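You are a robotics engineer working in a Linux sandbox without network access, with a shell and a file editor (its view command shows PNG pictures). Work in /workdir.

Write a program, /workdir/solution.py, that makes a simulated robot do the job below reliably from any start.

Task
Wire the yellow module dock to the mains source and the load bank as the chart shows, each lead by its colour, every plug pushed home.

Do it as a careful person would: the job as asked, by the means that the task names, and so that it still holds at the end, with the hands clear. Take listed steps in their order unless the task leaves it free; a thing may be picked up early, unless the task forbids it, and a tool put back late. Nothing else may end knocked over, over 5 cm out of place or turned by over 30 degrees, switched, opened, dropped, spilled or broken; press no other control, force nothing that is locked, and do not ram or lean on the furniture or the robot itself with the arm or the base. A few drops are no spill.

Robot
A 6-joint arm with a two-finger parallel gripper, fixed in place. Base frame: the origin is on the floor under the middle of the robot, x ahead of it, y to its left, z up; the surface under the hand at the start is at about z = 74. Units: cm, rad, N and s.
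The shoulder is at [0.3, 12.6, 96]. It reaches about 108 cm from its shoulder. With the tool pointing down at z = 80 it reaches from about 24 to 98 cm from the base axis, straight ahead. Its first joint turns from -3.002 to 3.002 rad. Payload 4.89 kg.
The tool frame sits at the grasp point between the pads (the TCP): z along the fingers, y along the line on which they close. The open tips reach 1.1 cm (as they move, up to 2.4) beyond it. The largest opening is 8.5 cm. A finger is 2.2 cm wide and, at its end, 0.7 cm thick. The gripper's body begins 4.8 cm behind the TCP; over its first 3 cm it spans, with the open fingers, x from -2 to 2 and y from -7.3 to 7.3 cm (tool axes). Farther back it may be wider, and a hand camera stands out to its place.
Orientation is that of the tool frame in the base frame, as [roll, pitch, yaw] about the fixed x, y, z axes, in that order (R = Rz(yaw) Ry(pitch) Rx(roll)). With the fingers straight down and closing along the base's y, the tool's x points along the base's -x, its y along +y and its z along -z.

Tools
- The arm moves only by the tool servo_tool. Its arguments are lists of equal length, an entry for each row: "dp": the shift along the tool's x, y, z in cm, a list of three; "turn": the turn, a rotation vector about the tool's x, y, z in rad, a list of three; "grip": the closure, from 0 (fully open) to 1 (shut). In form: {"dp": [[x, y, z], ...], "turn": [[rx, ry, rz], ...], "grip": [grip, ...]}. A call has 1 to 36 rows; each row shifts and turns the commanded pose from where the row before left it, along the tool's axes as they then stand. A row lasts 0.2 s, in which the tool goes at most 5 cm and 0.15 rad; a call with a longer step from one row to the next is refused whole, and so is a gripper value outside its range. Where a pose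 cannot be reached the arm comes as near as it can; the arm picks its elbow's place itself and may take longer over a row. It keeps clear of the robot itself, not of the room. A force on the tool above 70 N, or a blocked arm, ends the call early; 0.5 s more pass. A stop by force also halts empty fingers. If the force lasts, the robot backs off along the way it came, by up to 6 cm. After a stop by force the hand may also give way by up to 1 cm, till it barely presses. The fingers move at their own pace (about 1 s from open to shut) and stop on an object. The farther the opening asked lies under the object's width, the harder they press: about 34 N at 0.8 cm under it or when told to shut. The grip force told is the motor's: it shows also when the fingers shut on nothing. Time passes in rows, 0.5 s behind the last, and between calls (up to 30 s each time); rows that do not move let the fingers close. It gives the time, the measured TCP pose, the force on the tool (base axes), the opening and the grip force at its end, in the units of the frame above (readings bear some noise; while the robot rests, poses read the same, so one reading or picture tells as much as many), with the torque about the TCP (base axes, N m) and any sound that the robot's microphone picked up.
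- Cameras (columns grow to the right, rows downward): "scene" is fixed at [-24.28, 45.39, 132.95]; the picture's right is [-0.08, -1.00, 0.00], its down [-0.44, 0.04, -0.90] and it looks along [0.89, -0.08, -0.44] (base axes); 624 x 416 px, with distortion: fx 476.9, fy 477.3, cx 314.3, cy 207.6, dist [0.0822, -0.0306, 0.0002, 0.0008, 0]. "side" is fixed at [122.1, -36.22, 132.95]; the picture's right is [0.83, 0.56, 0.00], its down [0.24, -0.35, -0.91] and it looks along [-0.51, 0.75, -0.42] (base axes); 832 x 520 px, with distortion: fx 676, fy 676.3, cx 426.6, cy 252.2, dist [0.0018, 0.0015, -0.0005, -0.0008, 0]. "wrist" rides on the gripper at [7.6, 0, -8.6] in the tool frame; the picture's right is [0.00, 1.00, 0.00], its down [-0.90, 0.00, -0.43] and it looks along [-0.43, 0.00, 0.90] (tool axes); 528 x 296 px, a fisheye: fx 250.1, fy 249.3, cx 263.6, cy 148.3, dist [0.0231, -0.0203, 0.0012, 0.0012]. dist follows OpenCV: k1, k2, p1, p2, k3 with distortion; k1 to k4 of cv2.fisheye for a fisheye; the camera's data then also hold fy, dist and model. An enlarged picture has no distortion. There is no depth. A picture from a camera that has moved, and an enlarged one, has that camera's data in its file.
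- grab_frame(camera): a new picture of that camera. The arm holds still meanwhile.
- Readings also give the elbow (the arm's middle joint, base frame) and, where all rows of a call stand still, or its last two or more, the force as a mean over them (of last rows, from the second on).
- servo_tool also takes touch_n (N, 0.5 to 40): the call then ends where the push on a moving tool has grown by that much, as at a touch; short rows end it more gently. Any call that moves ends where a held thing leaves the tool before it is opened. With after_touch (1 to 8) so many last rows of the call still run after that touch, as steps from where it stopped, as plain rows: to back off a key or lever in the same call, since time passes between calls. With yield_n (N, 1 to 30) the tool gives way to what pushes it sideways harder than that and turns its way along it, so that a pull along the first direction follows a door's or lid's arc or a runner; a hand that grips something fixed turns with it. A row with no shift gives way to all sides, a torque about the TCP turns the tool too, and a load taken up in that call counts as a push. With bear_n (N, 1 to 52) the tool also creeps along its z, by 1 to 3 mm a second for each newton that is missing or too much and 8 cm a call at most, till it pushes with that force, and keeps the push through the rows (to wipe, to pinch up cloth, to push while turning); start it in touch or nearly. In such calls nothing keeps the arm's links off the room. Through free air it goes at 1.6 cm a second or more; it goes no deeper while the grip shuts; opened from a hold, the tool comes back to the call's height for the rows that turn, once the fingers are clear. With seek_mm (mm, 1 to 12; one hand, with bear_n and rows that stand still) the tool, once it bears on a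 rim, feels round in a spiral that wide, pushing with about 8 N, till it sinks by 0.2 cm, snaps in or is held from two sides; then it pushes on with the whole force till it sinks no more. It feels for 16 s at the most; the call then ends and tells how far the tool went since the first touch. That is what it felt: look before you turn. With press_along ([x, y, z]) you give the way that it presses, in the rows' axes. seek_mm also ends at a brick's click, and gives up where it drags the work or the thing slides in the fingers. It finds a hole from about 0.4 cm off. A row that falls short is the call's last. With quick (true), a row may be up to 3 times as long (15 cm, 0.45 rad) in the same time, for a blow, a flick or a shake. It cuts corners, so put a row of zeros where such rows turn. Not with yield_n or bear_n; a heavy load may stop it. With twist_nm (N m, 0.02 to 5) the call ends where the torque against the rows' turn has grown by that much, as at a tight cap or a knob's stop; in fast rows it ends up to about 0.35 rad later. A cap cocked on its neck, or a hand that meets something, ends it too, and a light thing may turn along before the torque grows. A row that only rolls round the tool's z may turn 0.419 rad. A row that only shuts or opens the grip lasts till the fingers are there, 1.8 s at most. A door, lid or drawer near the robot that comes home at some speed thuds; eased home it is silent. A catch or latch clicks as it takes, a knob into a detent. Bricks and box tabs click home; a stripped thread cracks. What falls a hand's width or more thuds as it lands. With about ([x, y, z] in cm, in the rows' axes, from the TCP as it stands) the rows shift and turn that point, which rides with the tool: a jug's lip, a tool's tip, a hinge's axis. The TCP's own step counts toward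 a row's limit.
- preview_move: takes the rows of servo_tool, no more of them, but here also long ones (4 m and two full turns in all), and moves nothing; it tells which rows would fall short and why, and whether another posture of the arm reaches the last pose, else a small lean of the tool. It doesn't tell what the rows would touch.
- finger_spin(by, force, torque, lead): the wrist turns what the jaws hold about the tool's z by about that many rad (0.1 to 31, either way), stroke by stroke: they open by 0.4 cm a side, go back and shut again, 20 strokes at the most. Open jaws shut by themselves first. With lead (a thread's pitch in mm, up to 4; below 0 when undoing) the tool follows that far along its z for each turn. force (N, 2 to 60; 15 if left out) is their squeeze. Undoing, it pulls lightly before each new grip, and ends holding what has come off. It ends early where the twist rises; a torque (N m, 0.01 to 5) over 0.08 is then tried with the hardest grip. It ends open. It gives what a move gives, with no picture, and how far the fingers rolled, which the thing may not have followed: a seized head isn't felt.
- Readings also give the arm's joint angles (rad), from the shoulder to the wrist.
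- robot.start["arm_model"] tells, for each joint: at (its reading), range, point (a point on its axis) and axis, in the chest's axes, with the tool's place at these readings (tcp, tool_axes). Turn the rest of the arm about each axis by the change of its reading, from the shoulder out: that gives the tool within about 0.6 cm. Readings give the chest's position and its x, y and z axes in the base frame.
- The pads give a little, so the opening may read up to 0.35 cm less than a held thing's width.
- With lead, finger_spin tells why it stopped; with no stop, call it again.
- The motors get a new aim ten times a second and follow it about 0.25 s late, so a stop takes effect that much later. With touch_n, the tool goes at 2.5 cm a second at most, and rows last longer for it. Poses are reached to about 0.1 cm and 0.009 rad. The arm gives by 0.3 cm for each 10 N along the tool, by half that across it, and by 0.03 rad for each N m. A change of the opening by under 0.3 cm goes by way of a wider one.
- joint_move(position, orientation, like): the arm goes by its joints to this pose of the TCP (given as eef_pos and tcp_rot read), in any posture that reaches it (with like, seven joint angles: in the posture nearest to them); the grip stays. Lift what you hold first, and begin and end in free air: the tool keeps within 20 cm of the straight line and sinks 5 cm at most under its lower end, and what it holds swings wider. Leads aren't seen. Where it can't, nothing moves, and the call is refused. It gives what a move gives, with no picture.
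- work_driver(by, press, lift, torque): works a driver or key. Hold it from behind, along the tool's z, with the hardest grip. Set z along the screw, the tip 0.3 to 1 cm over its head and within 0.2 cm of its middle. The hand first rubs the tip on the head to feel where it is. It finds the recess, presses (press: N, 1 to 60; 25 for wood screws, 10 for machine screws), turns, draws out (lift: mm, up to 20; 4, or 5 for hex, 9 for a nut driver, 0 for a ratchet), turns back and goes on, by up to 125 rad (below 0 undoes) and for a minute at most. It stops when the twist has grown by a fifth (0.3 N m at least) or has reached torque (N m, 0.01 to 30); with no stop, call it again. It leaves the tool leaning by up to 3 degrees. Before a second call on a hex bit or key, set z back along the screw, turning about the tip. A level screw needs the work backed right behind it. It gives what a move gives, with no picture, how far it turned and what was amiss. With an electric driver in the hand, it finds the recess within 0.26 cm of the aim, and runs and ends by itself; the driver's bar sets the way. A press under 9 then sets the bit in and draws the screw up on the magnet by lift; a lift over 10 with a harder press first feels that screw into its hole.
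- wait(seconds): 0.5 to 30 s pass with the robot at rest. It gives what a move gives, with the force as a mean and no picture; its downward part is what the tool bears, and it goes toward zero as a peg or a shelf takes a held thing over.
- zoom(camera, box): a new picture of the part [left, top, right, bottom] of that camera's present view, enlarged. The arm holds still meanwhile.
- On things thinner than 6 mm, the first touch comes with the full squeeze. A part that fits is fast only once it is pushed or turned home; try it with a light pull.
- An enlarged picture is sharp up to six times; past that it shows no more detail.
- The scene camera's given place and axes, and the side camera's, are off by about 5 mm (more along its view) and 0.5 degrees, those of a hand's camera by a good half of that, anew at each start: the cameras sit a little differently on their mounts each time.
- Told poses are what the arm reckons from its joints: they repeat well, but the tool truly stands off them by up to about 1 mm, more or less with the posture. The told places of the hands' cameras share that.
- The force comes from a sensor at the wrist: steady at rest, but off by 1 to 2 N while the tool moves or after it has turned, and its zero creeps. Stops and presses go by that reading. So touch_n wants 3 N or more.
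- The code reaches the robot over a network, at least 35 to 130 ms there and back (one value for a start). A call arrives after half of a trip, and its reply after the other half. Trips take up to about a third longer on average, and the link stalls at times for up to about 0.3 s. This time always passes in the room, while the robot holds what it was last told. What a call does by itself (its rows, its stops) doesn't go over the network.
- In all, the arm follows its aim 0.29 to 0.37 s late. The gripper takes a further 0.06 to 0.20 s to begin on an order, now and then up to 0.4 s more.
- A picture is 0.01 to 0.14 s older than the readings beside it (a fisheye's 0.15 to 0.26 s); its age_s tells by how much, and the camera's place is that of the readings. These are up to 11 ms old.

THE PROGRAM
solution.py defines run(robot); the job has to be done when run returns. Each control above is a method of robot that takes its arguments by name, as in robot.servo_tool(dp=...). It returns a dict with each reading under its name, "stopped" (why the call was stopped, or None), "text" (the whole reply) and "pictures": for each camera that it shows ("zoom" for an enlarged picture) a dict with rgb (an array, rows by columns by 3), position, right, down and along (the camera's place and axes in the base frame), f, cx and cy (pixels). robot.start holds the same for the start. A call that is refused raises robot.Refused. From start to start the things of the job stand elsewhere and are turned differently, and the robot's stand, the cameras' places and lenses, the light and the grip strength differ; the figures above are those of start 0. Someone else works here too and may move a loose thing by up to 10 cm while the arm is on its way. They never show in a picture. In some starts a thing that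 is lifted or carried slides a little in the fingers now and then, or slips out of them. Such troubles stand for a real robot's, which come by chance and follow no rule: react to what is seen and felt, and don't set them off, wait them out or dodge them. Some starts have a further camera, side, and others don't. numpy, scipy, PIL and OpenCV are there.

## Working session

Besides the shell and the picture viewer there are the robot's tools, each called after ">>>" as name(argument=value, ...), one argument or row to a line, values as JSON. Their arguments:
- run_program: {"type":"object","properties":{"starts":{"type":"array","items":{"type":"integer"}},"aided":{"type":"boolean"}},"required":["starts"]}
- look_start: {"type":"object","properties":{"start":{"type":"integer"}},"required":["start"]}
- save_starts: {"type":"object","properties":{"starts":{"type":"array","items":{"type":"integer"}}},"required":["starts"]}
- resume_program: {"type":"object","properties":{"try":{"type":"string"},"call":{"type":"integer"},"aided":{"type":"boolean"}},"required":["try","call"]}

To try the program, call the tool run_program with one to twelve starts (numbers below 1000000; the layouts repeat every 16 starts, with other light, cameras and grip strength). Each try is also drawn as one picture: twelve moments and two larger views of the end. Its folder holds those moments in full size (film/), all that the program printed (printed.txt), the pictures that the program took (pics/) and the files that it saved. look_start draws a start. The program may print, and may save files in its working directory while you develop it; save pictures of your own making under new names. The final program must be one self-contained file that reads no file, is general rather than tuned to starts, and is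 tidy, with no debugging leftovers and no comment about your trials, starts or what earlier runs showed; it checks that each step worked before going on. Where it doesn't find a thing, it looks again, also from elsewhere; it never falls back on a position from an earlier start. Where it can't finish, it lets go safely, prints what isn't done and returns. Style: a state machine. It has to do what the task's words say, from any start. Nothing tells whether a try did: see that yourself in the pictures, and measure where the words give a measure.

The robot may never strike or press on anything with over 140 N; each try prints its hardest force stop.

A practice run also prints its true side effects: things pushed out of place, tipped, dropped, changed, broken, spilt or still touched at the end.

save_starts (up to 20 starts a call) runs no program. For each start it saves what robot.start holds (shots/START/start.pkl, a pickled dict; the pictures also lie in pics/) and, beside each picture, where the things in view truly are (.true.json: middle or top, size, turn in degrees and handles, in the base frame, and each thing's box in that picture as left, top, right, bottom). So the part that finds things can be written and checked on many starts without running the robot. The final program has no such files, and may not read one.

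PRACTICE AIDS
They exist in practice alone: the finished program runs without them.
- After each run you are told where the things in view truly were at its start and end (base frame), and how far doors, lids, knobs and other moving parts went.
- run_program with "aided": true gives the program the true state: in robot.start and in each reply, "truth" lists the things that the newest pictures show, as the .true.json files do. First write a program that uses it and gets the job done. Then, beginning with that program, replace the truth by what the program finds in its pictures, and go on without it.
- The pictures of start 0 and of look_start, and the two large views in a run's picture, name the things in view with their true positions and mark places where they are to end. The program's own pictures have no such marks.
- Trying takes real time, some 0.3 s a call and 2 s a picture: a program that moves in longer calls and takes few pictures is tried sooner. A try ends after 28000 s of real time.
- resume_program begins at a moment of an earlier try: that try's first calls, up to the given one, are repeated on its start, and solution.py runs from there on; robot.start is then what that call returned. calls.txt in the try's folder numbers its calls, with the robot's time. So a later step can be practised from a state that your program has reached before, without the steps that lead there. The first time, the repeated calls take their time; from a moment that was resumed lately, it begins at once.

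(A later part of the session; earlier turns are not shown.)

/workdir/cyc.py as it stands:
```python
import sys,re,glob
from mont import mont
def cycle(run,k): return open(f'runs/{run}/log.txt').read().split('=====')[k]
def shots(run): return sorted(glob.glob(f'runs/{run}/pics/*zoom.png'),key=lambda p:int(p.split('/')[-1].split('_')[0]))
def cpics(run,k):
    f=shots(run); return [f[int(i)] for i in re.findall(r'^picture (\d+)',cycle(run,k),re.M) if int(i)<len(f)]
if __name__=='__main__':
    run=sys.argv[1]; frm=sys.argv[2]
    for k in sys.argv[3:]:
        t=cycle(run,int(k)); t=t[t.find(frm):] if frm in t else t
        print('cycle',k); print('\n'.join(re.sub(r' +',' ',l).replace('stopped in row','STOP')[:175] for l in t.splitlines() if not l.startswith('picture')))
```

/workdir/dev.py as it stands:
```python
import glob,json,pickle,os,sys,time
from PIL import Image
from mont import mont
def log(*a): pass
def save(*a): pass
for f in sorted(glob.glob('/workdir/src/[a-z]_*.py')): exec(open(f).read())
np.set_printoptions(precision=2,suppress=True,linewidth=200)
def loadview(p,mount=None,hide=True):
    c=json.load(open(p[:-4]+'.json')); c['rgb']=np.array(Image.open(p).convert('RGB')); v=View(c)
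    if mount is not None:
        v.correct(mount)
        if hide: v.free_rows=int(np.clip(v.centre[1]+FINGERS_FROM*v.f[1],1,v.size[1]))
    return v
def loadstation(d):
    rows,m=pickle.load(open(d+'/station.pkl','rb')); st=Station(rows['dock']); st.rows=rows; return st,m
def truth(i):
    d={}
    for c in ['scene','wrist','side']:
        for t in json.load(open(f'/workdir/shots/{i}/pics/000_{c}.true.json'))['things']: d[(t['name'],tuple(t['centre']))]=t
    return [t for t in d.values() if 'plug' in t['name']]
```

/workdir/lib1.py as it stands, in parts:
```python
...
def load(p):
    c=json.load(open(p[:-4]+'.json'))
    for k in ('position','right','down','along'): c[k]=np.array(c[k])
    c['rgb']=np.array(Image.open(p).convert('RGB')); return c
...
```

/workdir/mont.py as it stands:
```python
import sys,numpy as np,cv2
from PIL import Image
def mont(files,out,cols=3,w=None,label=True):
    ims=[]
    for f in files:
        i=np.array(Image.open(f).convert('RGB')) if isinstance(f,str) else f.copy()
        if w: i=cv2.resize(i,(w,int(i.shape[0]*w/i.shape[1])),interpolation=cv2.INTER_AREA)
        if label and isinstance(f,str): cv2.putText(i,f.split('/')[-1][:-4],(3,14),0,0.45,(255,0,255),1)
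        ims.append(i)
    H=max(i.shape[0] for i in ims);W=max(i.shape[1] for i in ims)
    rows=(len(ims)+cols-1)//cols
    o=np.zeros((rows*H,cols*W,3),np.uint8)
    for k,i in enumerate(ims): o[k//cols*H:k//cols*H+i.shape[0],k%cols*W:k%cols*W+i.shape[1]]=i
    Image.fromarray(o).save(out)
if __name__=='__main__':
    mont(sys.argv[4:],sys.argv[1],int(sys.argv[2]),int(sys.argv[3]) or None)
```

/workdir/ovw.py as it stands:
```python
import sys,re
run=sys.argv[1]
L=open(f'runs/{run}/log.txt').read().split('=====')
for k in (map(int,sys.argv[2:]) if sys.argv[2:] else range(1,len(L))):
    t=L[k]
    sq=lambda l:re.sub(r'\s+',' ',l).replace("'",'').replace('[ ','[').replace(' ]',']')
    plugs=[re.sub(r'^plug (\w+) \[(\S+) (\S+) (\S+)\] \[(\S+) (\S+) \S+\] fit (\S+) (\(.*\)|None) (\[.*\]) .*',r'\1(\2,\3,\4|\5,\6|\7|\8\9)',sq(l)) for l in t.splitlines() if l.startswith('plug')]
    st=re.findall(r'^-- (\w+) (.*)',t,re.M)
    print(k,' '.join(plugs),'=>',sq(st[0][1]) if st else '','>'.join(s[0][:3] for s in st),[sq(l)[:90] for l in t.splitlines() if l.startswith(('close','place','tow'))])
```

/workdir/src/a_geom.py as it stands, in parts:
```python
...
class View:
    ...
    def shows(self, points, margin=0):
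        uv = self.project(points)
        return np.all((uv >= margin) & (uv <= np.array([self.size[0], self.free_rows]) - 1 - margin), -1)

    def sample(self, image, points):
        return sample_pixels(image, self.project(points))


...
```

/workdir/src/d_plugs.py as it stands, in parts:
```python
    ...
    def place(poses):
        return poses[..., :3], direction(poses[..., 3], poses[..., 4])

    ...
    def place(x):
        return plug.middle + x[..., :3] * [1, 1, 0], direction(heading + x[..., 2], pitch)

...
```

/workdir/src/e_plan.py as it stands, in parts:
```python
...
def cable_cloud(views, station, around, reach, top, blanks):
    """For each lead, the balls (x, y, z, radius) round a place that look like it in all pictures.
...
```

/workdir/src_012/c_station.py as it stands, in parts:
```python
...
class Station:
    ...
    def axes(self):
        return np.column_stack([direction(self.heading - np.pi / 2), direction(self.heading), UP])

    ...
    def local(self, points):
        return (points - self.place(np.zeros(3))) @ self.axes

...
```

View /workdir/pics/m.png

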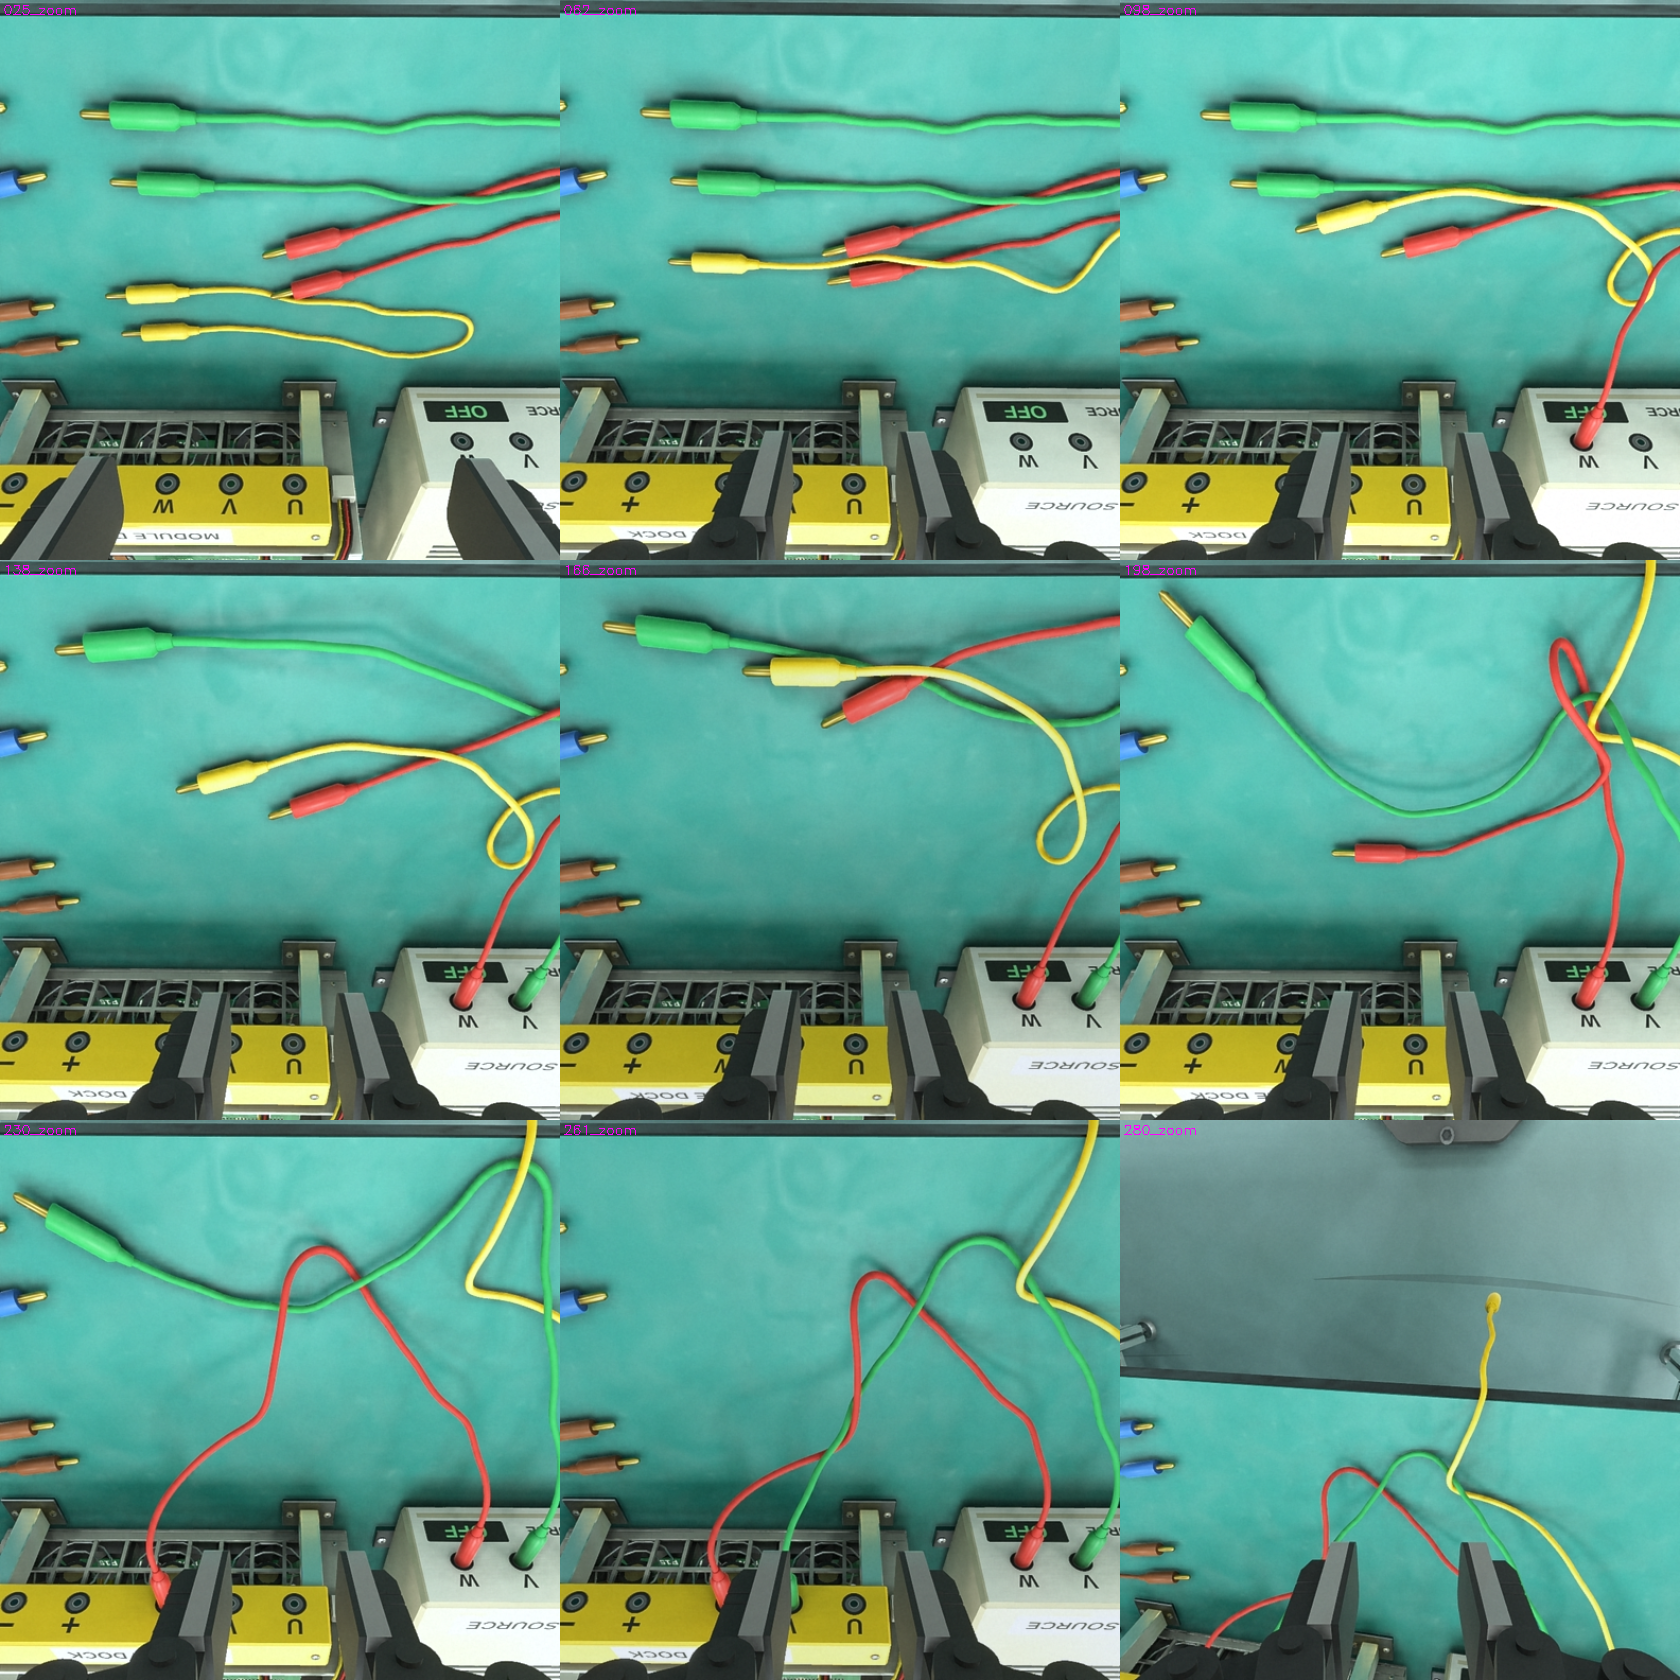

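```bash
cd /workdir && python3 ovw.py 015_start11; python3 cyc.py 015_start11 "close" 9 | cut -c1-170; python3 cyc.py 015_start11 "xxx" 10 | cut -c1-170; python3 - <<'E'
from cyc import *
run='015_start11'
f=[cpics(run,k)[1] for k in (1,2,3,5,8,9)]+cpics(run,2)[3:6]
mont(f,'pics/m.png',3,560)
E
```

```text
1 yellow(-6.46,-5.41,0.63|0.99,-0.15|0.99|(2.49, plug)[red, green]) yellow(-5.8,-1.12,0.65|0.99,-0.15|0.97|(3.52, plug)[red, green]) red(-0.76,-16.14,0.67|0.96,-0.29|1.00|(0.01, firm)[green]) red(0.46,-12.01,0.64|0.96,-0.29|1.00|(0.04, firm)[yellow, green]) green(-2.58,-21.68,0.75|0.96,0.28|1.00|(0.0, firm)[]) green(-1.36,-25.8,0.77|0.96,0.28|1.00|(0.0, firm)[]) => red (source, W) INS>GRA>CAR>ENT>PUS ['close [0.45 -12.01 0.76] [0.96 -0.29 0.01] fit 1.00 firm [-1.08 0. 0.21] o3.2 t0.00 c0.00 ']
2 yellow(-6.72,-5.4,0.65|0.99,-0.13|1.00|(2.64, plug)[red, green]) yellow(-5.79,-1.11,0.67|0.99,-0.13|0.98|(3.54, plug)[red, green]) red(-1.25,-18.74,0.68|0.96,-0.28|1.00|(0.59, firm)[green]) green(-1.35,-25.79,0.73|0.96,0.28|1.00|(0.0, firm)[]) green(-2.55,-21.65,0.73|0.96,0.29|1.00|(0.0, firm)[]) => yellow (source, U) INS>GRA>CAR>ENT>SET ['close [-6.95 -5.36 0.7] [-0.99 0.13 -0.01] fit 0.88 firm [1.48 -0.01 0.29] o5.8 t-0.75 c1.', 'place [-5.36 -10.4 2.79] [1.48 0. 0.28] True']
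3 yellow(-5.06,-0.47,0.7|1.,-0.02|0.99|None[red, green]) yellow(-5.36,-11.35,0.74|0.34,0.94|0.94|(0.0, firm)[red, green]) red(-1.26,-18.77,0.69|0.96,-0.27|1.00|(0.59, firm)[green]) green(-1.35,-25.8,0.76|0.96,0.28|1.00|(0.0, firm)[]) green(-2.55,-21.66,0.76|0.96,0.29|1.00|(0.0, firm)[]) => yellow (source, U) INS>GRA>CAR>ENT>PUS ['close [-5.33 -11.28 0.78] [0.34 0.94 0.01] fit 0.93 firm [0.44 0. 0.41] o3.2 t0.00 c0.26 w']
4 yellow(-6.79,2.57,0.8|-0.86,-0.51|0.67|None[red, green]) red(-1.25,-18.71,0.7|0.96,-0.27|1.00|(0.37, firm)[green]) green(-1.35,-25.8,0.76|0.96,0.28|1.00|(0.0, firm)[]) green(-2.55,-21.66,0.76|0.96,0.29|1.00|(0.0, firm)[]) => yellow (dock, U) INS []
5 yellow(-6.7,2.61,0.83|-0.86,-0.52|0.64|None[red, green]) red(-1.25,-18.73,0.73|0.96,-0.27|1.00|(0.37, firm)[green]) green(-1.35,-25.82,0.79|0.96,0.28|1.00|(0.0, firm)[]) green(-2.55,-21.68,0.8|0.96,0.29|1.00|(0.0, firm)[]) => yellow (dock, U) INS []
6 yellow(-6.33,2.87,0.78|0.86,0.51|0.65|None[red, green]) red(-1.29,-18.72,0.76|0.96,-0.27|1.00|(0.59, firm)[green]) green(-1.34,-25.8,0.74|0.96,0.28|1.00|(0.0, firm)[]) green(-2.53,-21.66,0.73|0.96,0.29|1.00|(0.0, firm)[]) => yellow (dock, U) INS []
7 red(-1.24,-18.72,0.7|0.96,-0.27|1.00|(0.37, firm)[green]) green(-1.35,-25.8,0.78|0.96,0.28|1.00|(0.0, firm)[]) green(-2.54,-21.66,0.77|0.96,0.29|1.00|(0.0, firm)[]) yellow(-6.27,2.91,0.74|0.86,0.52|0.65|None[]) => red (dock, W) INS>GRA>CAR>ENT>PUS ['close [-1.27 -18.7 0.76] [0.96 -0.27 0.01] fit 1.00 firm [-1.06 0. 0.31] o2.3 t0.00 c0.78 ']
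8 green(-1.35,-25.81,0.75|0.96,0.28|1.00|(0.0, firm)[]) green(-2.57,-21.69,0.74|0.96,0.28|1.00|(0.0, firm)[]) yellow(-6.88,2.58,0.83|-0.86,-0.5|0.65|None[]) => yellow (dock, U) INS>GRA>SET ['close [-6.55 2.79 0.92] [-0.86 -0.51 -0.03] fit 0.63 cable [0.32 0. 0.6] o3.6 t0.70 c6.68 ', 'place [-8.97 -7.04 2.79] [-0.58 0. 0.6] False']
9 green(-1.35,-25.79,0.76|0.96,0.28|1.00|(0.0, firm)[]) green(-2.57,-21.68,0.74|0.96,0.28|1.00|(0.0, firm)[]) yellow(-1.94,-1.39,0.71|0.97,0.23|0.90|(3.26, plug)[]) => yellow (dock, U) INS>GRA>SET ['close [-1.94 -1.37 0.74] [0.98 0.22 0.01] fit 0.89 plug [0.19 -0.01 0.61] o4.8 t0.75 c3.30', 'place [5.3 -12.91 2.93] [0.79 -0.01 0.6] False']
10 green(-2.87,-21.47,1.43|0.96,0.28|1.00|(0.01, firm)[]) green(-1.69,-25.46,1.49|0.96,0.26|0.95|(0.01, firm)[]) yellow(4.26,-11.75,-0.75|0.83,-0.56|0.91|None[]) => green (source, V) INS []
cycle 9
close [-1.94 -1.37 0.74] [0.98 0.22 0.01] fit 0.89 plug [ 0.19 -0.01 0.61] o4.8 t0.75 c3.30 wary 
-- GRASP yellow ('dock', 'U')
move 567.9 [53.45 49.6 93.16] [ 0.19 -0.01 0.61] err [-0. -0.04 -0.05] F [-1.1 0.24 0.12] w 4.76 snap 
move 573.8 [60.18 50.8 83.29] [ 0.19 -0.01 0.61] err [-0.01 0.03 -0.02] F [-0.39 -0.18 0.17] w 4.76 snap 
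move 576.4 [62.43 51.21 80.01] [ 0.19 -0.01 0.61] err [-0.01 -0.05 0.05] F [-0.41 0.51 0.49] w 4.76 snap 
hover [ 0.15 0.14 -0. ] -0.00 fit 1.00
move 578.3 [63.86 51.46 78.2 ] [ 0.19 -0.01 0.61] err [ 0.01 0.01 -0.06] F [ 0.2 1. -0.1] w 4.76 snap 
move 580.4 [64.87 51.65 76.72] [ 0.19 -0.01 0.61] err [-0.01 0.01 0.03] F [ 0.21 -0.21 -0.18] w 4.76 snap 
move 582.3 [64.86 51.66 76.75] [ 0.18 -0.01 0.6 ] err [-0.03 0. 0.16] F [-0.51 -0.92 1.7 ] w 1.52 snap 
-- SET_DOWN yellow ('dock', 'U')
place [ 5.3 -12.91 2.93] [ 0.79 -0.01 0.6 ] False
move 589.7 [64.33 37.73 78.95] [ 0.79 -0.01 0.6 ] err [-0.89 3.51 -0.5 ] F [ 0.7 3.7 -0.8] w 1.44 snap STOP 15: the force on the tool changed b
move 591.3 [63.44 41.24 78.45] [ 0.6 -0.02 0.6 ] err [ 0.05 -0.08 -0.02] F [ 0.53 4.12 -0.93] w 2.4 snap 
move 593.2 [55.93 36.35 91.69] [ 0.6 -0.02 0.6 ] err [ 6.49 4.52 -11.52] F [ 1.5 7.6 -1.6] w 2.4 snap STOP 1: the force on the tool changed by
cycle 10
 CHOOSE yellow ('dock', 'U')
move 594.6 [62.42 40.87 80.17] [ 0.59 -0.03 0.58] err [ 0.02 -0.1 -0.13] F [ 2.17 9.61 -2.21] w 2.4 snap 
move 596.6 [ 62.44 40.77 110.02] [ 0.59 -0.03 0.58] err [ 0.04 0.4 -27.8 ] F [ 1.6 7.9 -3.6] w 2.4 snap STOP 1: the force on the tool changed by
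move 598.8 [62.88 43.13 91.02] [ 0.59 -0.05 0.56] err [-0.3 -1.05 -6.49] F [ 1.8 7.4 -4.4] w 2.4 snap STOP 2: the force on the tool changed by
move 600.3 [62.58 42.08 84.53] [0.59 0.9 0. ] err [-0.29 0.52 -0.3 ] F [-2.2 6.4 -3. ] w 2.4 snap STOP 5: the force on the tool changed by
move 601.7 [ 62.29 42.6 110.02] [0.59 0.9 0. ] err [ -0.11 0.35 -25.04] F [-1.2 7.3 -3.5] w 2.4 snap STOP 1: the force on the tool changed by
move 603.7 [61.86 44.92 91.02] [0.55 0.16 0.39] err [ 0.18 -0.92 -4.26] F [-0.5 7.1 -5.7] w 2.4 snap STOP 2: the force on the tool changed by
move 606.8 [62.04 44. 86.76] [ 0.55 -0.9 0. ] err [ 0.03 -0.22 0.28] F [-1.68 1.08 -0.61] w 2.4 snap 
move 611.1 [ 62.07 43.78 110.02] [ 0.55 -0.9 0. ] err [ 0.07 -0.06 -15.09] F [ 0. 0.7 -6.6] w 2.4 snap STOP 3: the force on the tool changed by
move 613.9 [62.14 45.72 91.02] [ 0.55 -0.91 -0.01] err [-0.08 0.13 0.26] F [-0.51 -0.72 2.01] w 2.36 snap 
move 616.8 [62.06 45.85 91.28] [0.55 0. 0.9 ] err [-0.03 0.1 -0.58] F [ 1.2 2.3 -5. ] w 2.44 snap STOP 12: the force on the tool changed b
move 618.3 [ 62.03 45.95 110.02] [0.55 0. 0.9 ] err [ 0.05 0.07 -18.78] F [-0.1 3. -8.2] w 2.44 snap STOP 1: the force on the tool changed by
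move 620.2 [62.01 48.02 91.02] [ 0.49 -0.17 0.78] err [-0.08 -0.2 0.05] F [ 2.12 -6.23 -8.76] w 2.44 snap 
move 622.3 [61.93 47.82 91.07] [ 0.49 0. -0.7 ] err [-0.19 0.42 -0.17] F [-1.5 2.6 -4.6] w 2.52 snap STOP 8: the force on the tool changed by
move 624.1 [ 52.28 40.85 110.02] [ 0.49 0. -0.7 ] err [ 8.69 6.97 -18.07] F [-2.1 5.6 -6.7] w 2.4 snap STOP 1: the force on the tool changed by
move 626.0 [60.27 49.69 91.02] [ 0.47 -0.14 0.12] err [ 0.11 -0.19 0.35] F [ 0.07 0.3 -0.61] w 2.4 snap 
move 629.5 [60.38 49.5 91.37] [0.47 1.2 0.3 ] err [-0.03 0.06 -0.03] F [0.17 0.07 1.27] w 2.4 snap 
move 632.0 [ 60.35 49.56 110.02] [0.47 1.2 0.3 ] err [ -0.09 0.21 -15.22] F [-1.9 5.9 -4.5] w 2.4 snap STOP 2: the force on the tool changed by
move 634.8 [59.65 51.67 91.02] [0.48 1.21 0.33] err [ 0.12 -0.35 0.08] F [-0.15 -0.22 0.09] w 2.4 snap 
move 637.6 [59.77 51.32 91.1 ] [ 0.48 -1.2 0.3 ] err [ 0.07 0.04 -0.46] F [ 0.1 1.4 -5.6] w 2.4 snap STOP 11: the force on the tool changed b
move 639.9 [ 59.84 51.36 110.02] [ 0.48 -1.2 0.3 ] err [ -0.05 0.01 -16.65] F [ 0.8 0.7 -7.8] w 2.36 snap STOP 3: the force on the tool changed by
move 642.2 [61.3 52.69 91.02] [ 0.48 -0.05 0.29] err [-0.09 -0.09 0.21] F [ 0.13 -0.5 0.7 ] w 2.4 snap 
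move 644.8 [ 47.25 58.47 102.64] [ 0.79 -0.35 -0.1 ] err [ 9.67 -4.23 -8.22] F [ 5. -1.1 -19.9] w 2.2 snap STOP 6: the force on the tool passed its
move 647.1 [ 43.68 40.12 101.79] [0.79 0. 0.42] err [11.18 12.12 -7.91] F [ 6.5 5.9 -22.1] w 2.56 snap STOP 4: the force on the tool passed its
move 649.0 [ 62.02 43.69 102.64] [ 0.79 0.35 -0.1 ] err [-6.44 8.42 -8.54] F [ 2.2 9.7 -22.4] w 2.76 snap STOP 4: the force on the tool passed its
plug green [ -2.87 -21.47 1.43] [ 0.96 0.28 -0.02] fit 1.00 (0.01, 'firm') [] 12.4
plug green [ -1.69 -25.46 1.49] [ 0.96 0.26 -0.03] fit 0.95 (0.01, 'firm') [] 13.9
plug yellow [ 4.26 -11.75 -0.75] [ 0.83 -0.56 0.08] fit 0.91 None [] 15.1
-- INSPECT green ('source', 'V')
move 653.0 [48.57 45.87 99.4 ] [ 0.79 -0.35 -0.1 ] err [ 5.98 5.52 -5.56] F [ 5.3 8. -24.1] w 2.44 snap STOP 4: the force on the tool passed its
```

View /workdir/pics/m.png

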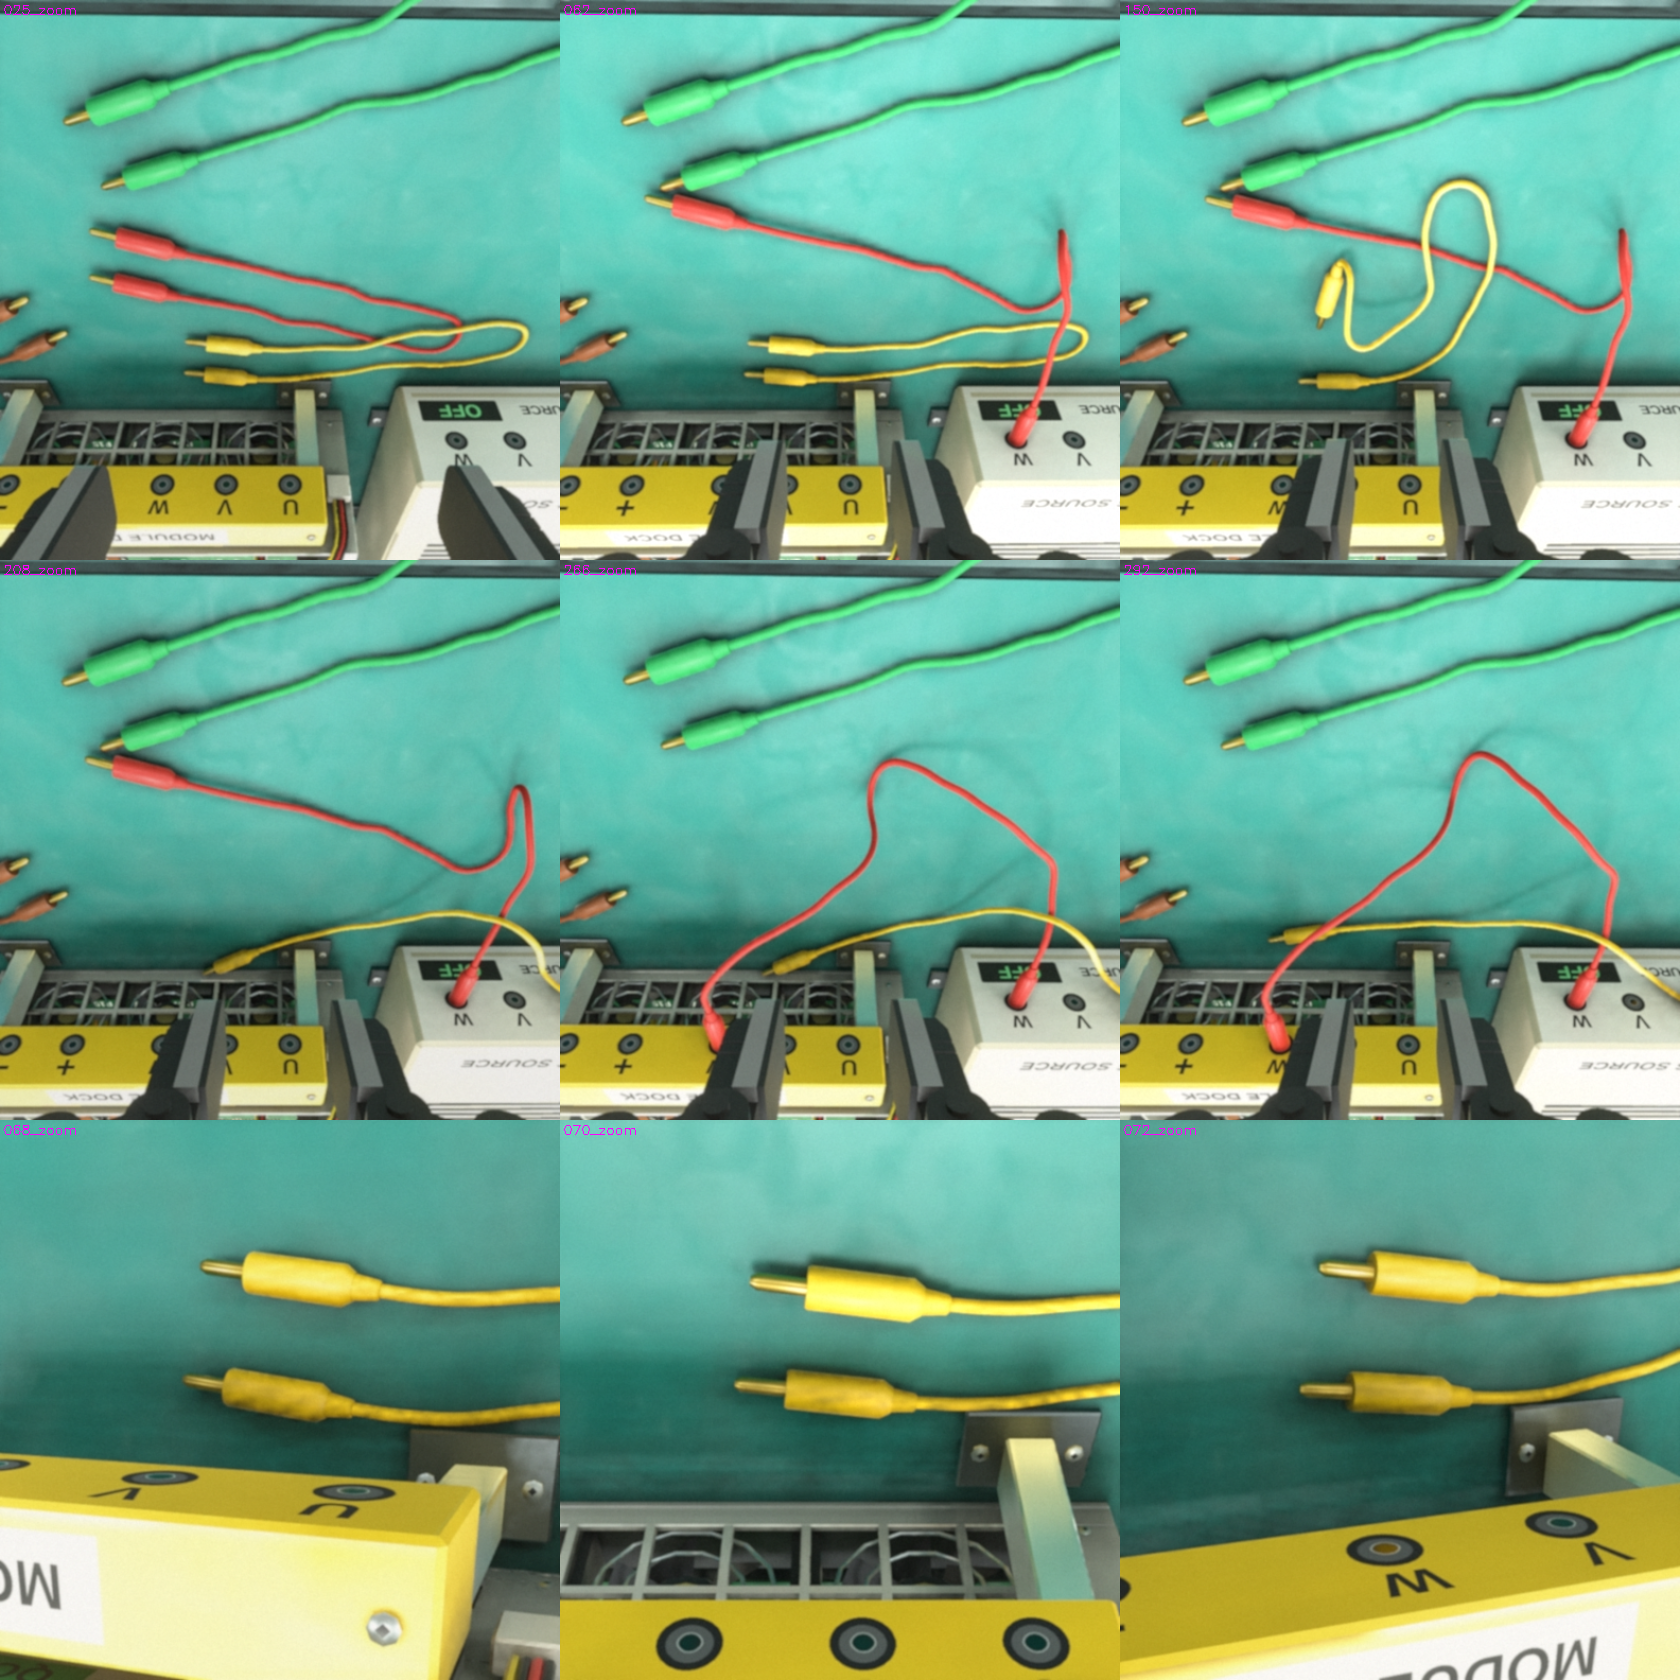

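```bash
cd /workdir && ls runs/015_start11/film; python3 - <<'E'
from PIL import Image
import glob,numpy as np
from mont import mont
f=sorted(glob.glob('runs/015_start11/film/*.png'))
print(Image.open(f[-1]).size)
ims=[np.array(Image.open(x).convert('RGB').crop((150,80,450,330)).resize((780,650),Image.LANCZOS)) for x in f[-2:]]
mont(ims,'pics/m.png',2)
E
```

```text
00_0s.png
01_26s.png
02_57s.png
03_86s.png
04_119s.png
05_153s.png
06_207s.png
07_267s.png
08_343s.png
09_425s.png
10_534s.png
11_653s.png
(640, 400)
```

View /workdir/pics/m.png

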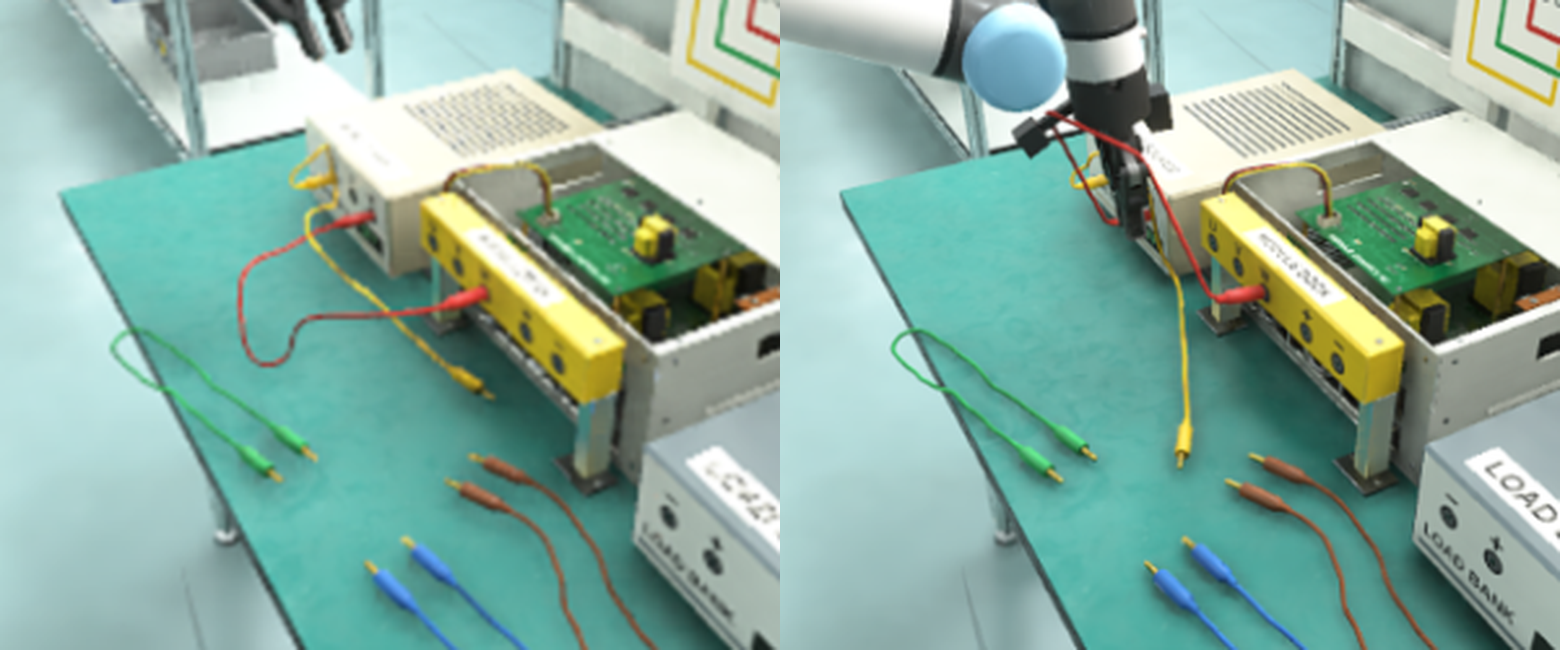

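```bash
cd /workdir && cat > t18.py <<'E'
from dev import *
from cyc import *
run='015_start11'; st,m=loadstation('runs/'+run)
f=cpics(run,9); ov=[loadview(p,m) for p in f[:3]]; cl=[loadview(p,m) for p in f[3:6]]
around=st.place([-1.94,-1.37,0.74])
for name,v in (('overview',ov),('close',cl)):
    t=time.time(); c=cable_cloud(v,st,around,18.0,15.0,{'red':None})['red']; l=st.local(c[:,:3])
    print(name,len(c),'%.1fs'%(time.time()-t),v[0].size)
    for s in range(-20,4,3):
        k=(np.abs(l[:,0]-s)<0.5)
        if k.any(): print('  s',s,k.sum(),l[k].min(0),l[k].max(0))
# coverage of overview at z=11
for n in (-4,-8,-12,-16,-20,-24,-28):
    print(n,''.join(str(sum(int(v.shows(st.place([s,n,11]))) for v in ov)) for s in range(-36,14,2)))
for i in range(0,16,3):
    for c in ['scene','side','wrist']:
        try: T=json.load(open(f'shots/{i}/pics/000_{c}.true.json'))['things']
        except: continue
        print(i,[(t['name'][:9],t.get('size')) for t in T if 'lead' in t['name'] or 'bench' in t['name']]); break
E
python3 t18.py
```

```text
overview 223 0.4s [528 528]
  s -14 18 [-14.44 -16.37   3.38] [-13.69 -16.12   5.48]
  s -11 9 [-11.44 -15.87   7.93] [-10.69 -15.62   8.63]
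  s -8 11 [ -8.44 -14.37  10.03] [ -7.69 -13.87  10.73]
  s -5 9 [ -5.44 -12.87  11.43] [ -4.69 -12.12  11.78]
  s -2 16 [-2.44 -9.87 12.13] [-1.69 -8.37 12.83]
close 21 0.4s [528 528]
  s -2 3 [-1.94 -8.87 12.48] [-1.69 -8.37 12.48]
-4 0122333333333333333333210
-8 0013333333333333333333300
-12 0003333333333333333333000
-16 0000333333333333333332000
-20 0000133333333333333331000
-24 0000023333333333333310000
-28 0000001222221122222100000
0 [('yellow po', None), ('green pow', None), ('red power', None), ('brown pow', None), ('blue powe', None)]
3 [('yellow po', None), ('green pow', None), ('red power', None), ('brown pow', None), ('blue powe', None)]
6 [('yellow po', None), ('green pow', None), ('red power', None), ('brown pow', None), ('blue powe', None)]
9 [('yellow po', None), ('green pow', None), ('red power', None), ('brown pow', None), ('blue powe', None)]
12 [('yellow po', None), ('green pow', None), ('red power', None), ('brown pow', None), ('blue powe', None)]
15 [('yellow po', None), ('green pow', None), ('red power', None), ('brown pow', None), ('blue powe', None)]
```

```bash
cd /workdir && cat > t18.py <<'E'
from dev import *
from cyc import *
for run in sorted(glob.glob('runs/01[45]_*')):
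    run=run[5:]; st,m=loadstation('runs/'+run); v=loadview(cpics(run,1)[1],m); out=[]
    for s in (-22,0):
        n=np.arange(-38,-26,0.1); p=st.place(np.column_stack([0*n+s,n,0*n])); c=v.sample(v.rgb,p).astype(float).sum(1); ok=v.shows(p)
        d=np.where(ok[:-3]&ok[3:],c[3:]-c[:-3],0); out.append(n[d.argmax()+1])
    print(run[4:],np.array(out),'dock dist %.0f'%np.hypot(*st.place([0,0,0])[:2]),'edge dist %.0f'%(st.place([0,-33,0])@st.axes[:,1]),end=' | ')
print()
for run,k,i,col in (('015_start7',6,9,'red'),('015_start7',10,9,'blue'),('015_start22',8,9,'yellow')):
    st,m=loadstation('runs/'+run); ov=[loadview(p,m) for p in cpics(run,k)[i:i+3]]
    mir=-1 if col=='blue' else 1
    c=cable_cloud(ov,st,st.place([-18*mir,-30,0]),20.0,12.0,{col:None})[col]; l=st.local(c[:,:3]); print(run,col,len(c))
    for n in range(-42,-18,2):
        k=(np.abs(l[:,1]-n)<0.3)
        if k.any(): print('  n',n,k.sum(),l[k].min(0),l[k].max(0),'r %.2f'%np.median(c[k,3]))
E
python3 t18.py
```

```text
start14 [-29.9 -29.9] dock dist 80 edge dist 47 | start2 [-29.9 -29.9] dock dist 81 edge dist 47 | start4 [-29.9 -29.9] dock dist 82 edge dist 47 | start6 [-29.9 -29.9] dock dist 76 edge dist 42 | start8 [-29.8 -29.8] dock dist 85 edge dist 52 | start9 [-29.9 -29.9] dock dist 74 edge dist 37 | start10 [-29.8 -29.8] dock dist 86 edge dist 52 | start11 [-29.9 -30. ] dock dist 86 edge dist 52 | start12 [-29.9 -29.9] dock dist 80 edge dist 42 | start13 [-29.8 -29.8] dock dist 88 edge dist 52 | start15 [-29.9 -29.9] dock dist 83 edge dist 47 | start16 [-29.9 -29.9] dock dist 77 edge dist 42 | start17 [-29.9 -29.9] dock dist 76 edge dist 42 | start19 [-29.8 -29.8] dock dist 87 edge dist 52 | start21 [-29.8 -29.9] dock dist 77 edge dist 42 | start22 [-29.8 -29.8] dock dist 76 edge dist 42 | start24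 [-29.9 -29.9] dock dist 86 edge dist 52 | start7 [-29.9 -29.9] dock dist 82 edge dist 47 | 
015_start7 red 359
  n -30 12 [-14.5  -30.25   0.23] [-14.   -29.75   0.93] r 0.13
  n -28 16 [-15.5  -28.25   0.58] [-15.   -27.75   1.63] r 0.11
  n -26 15 [-16.75 -26.25   0.93] [-16.   -25.75   1.98] r 0.10
  n -24 14 [-17.75 -24.25   0.93] [-17.25 -23.75   1.98] r 0.12
  n -22 1 [-18.25 -22.25   1.28] [-18.25 -22.25   1.28] r 0.10
  n -20 29 [-21.5  -20.25   0.93] [-20.25 -19.75   2.68] r 0.09
015_start7 blue 490
  n -30 14 [  6.75 -30.25   0.23] [  7.25 -29.75   1.28] r 0.13
  n -28 28 [  8.25 -28.25   1.28] [  9.75 -27.75   3.03] r 0.13
  n -26 22 [ 11.25 -26.25   2.33] [ 12.25 -25.75   3.38] r 0.12
  n -24 33 [ 14.   -24.25   2.33] [ 16.   -23.75   3.38] r 0.12
  n -22 36 [ 17.   -22.25   1.28] [ 20.5  -21.75   2.33] r 0.11
  n -20 17 [ 22.5  -20.25   0.23] [ 23.   -19.75   1.28] r 0.15
015_start22 yellow 884
  n -32 2 [-24.75 -32.     1.28] [-24.75 -31.75   1.63] r 0.06
  n -30 15 [-24.75 -30.25   0.23] [-24.5  -29.75   1.63] r 0.14
  n -28 19 [-25.25 -28.25   0.58] [-23.75 -27.75  11.43] r 0.10
  n -26 14 [-24.25 -26.25   1.28] [-23.   -25.75   8.63] r 0.08
  n -24 17 [-23.25 -24.25   0.93] [-22.5  -23.75   5.13] r 0.10
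  n -22 27 [-32.   -22.25   0.23] [-22.25 -21.75  10.73] r 0.08
  n -20 113 [-32.75 -20.25   0.23] [-26.75 -19.75   8.63] r 0.11
```

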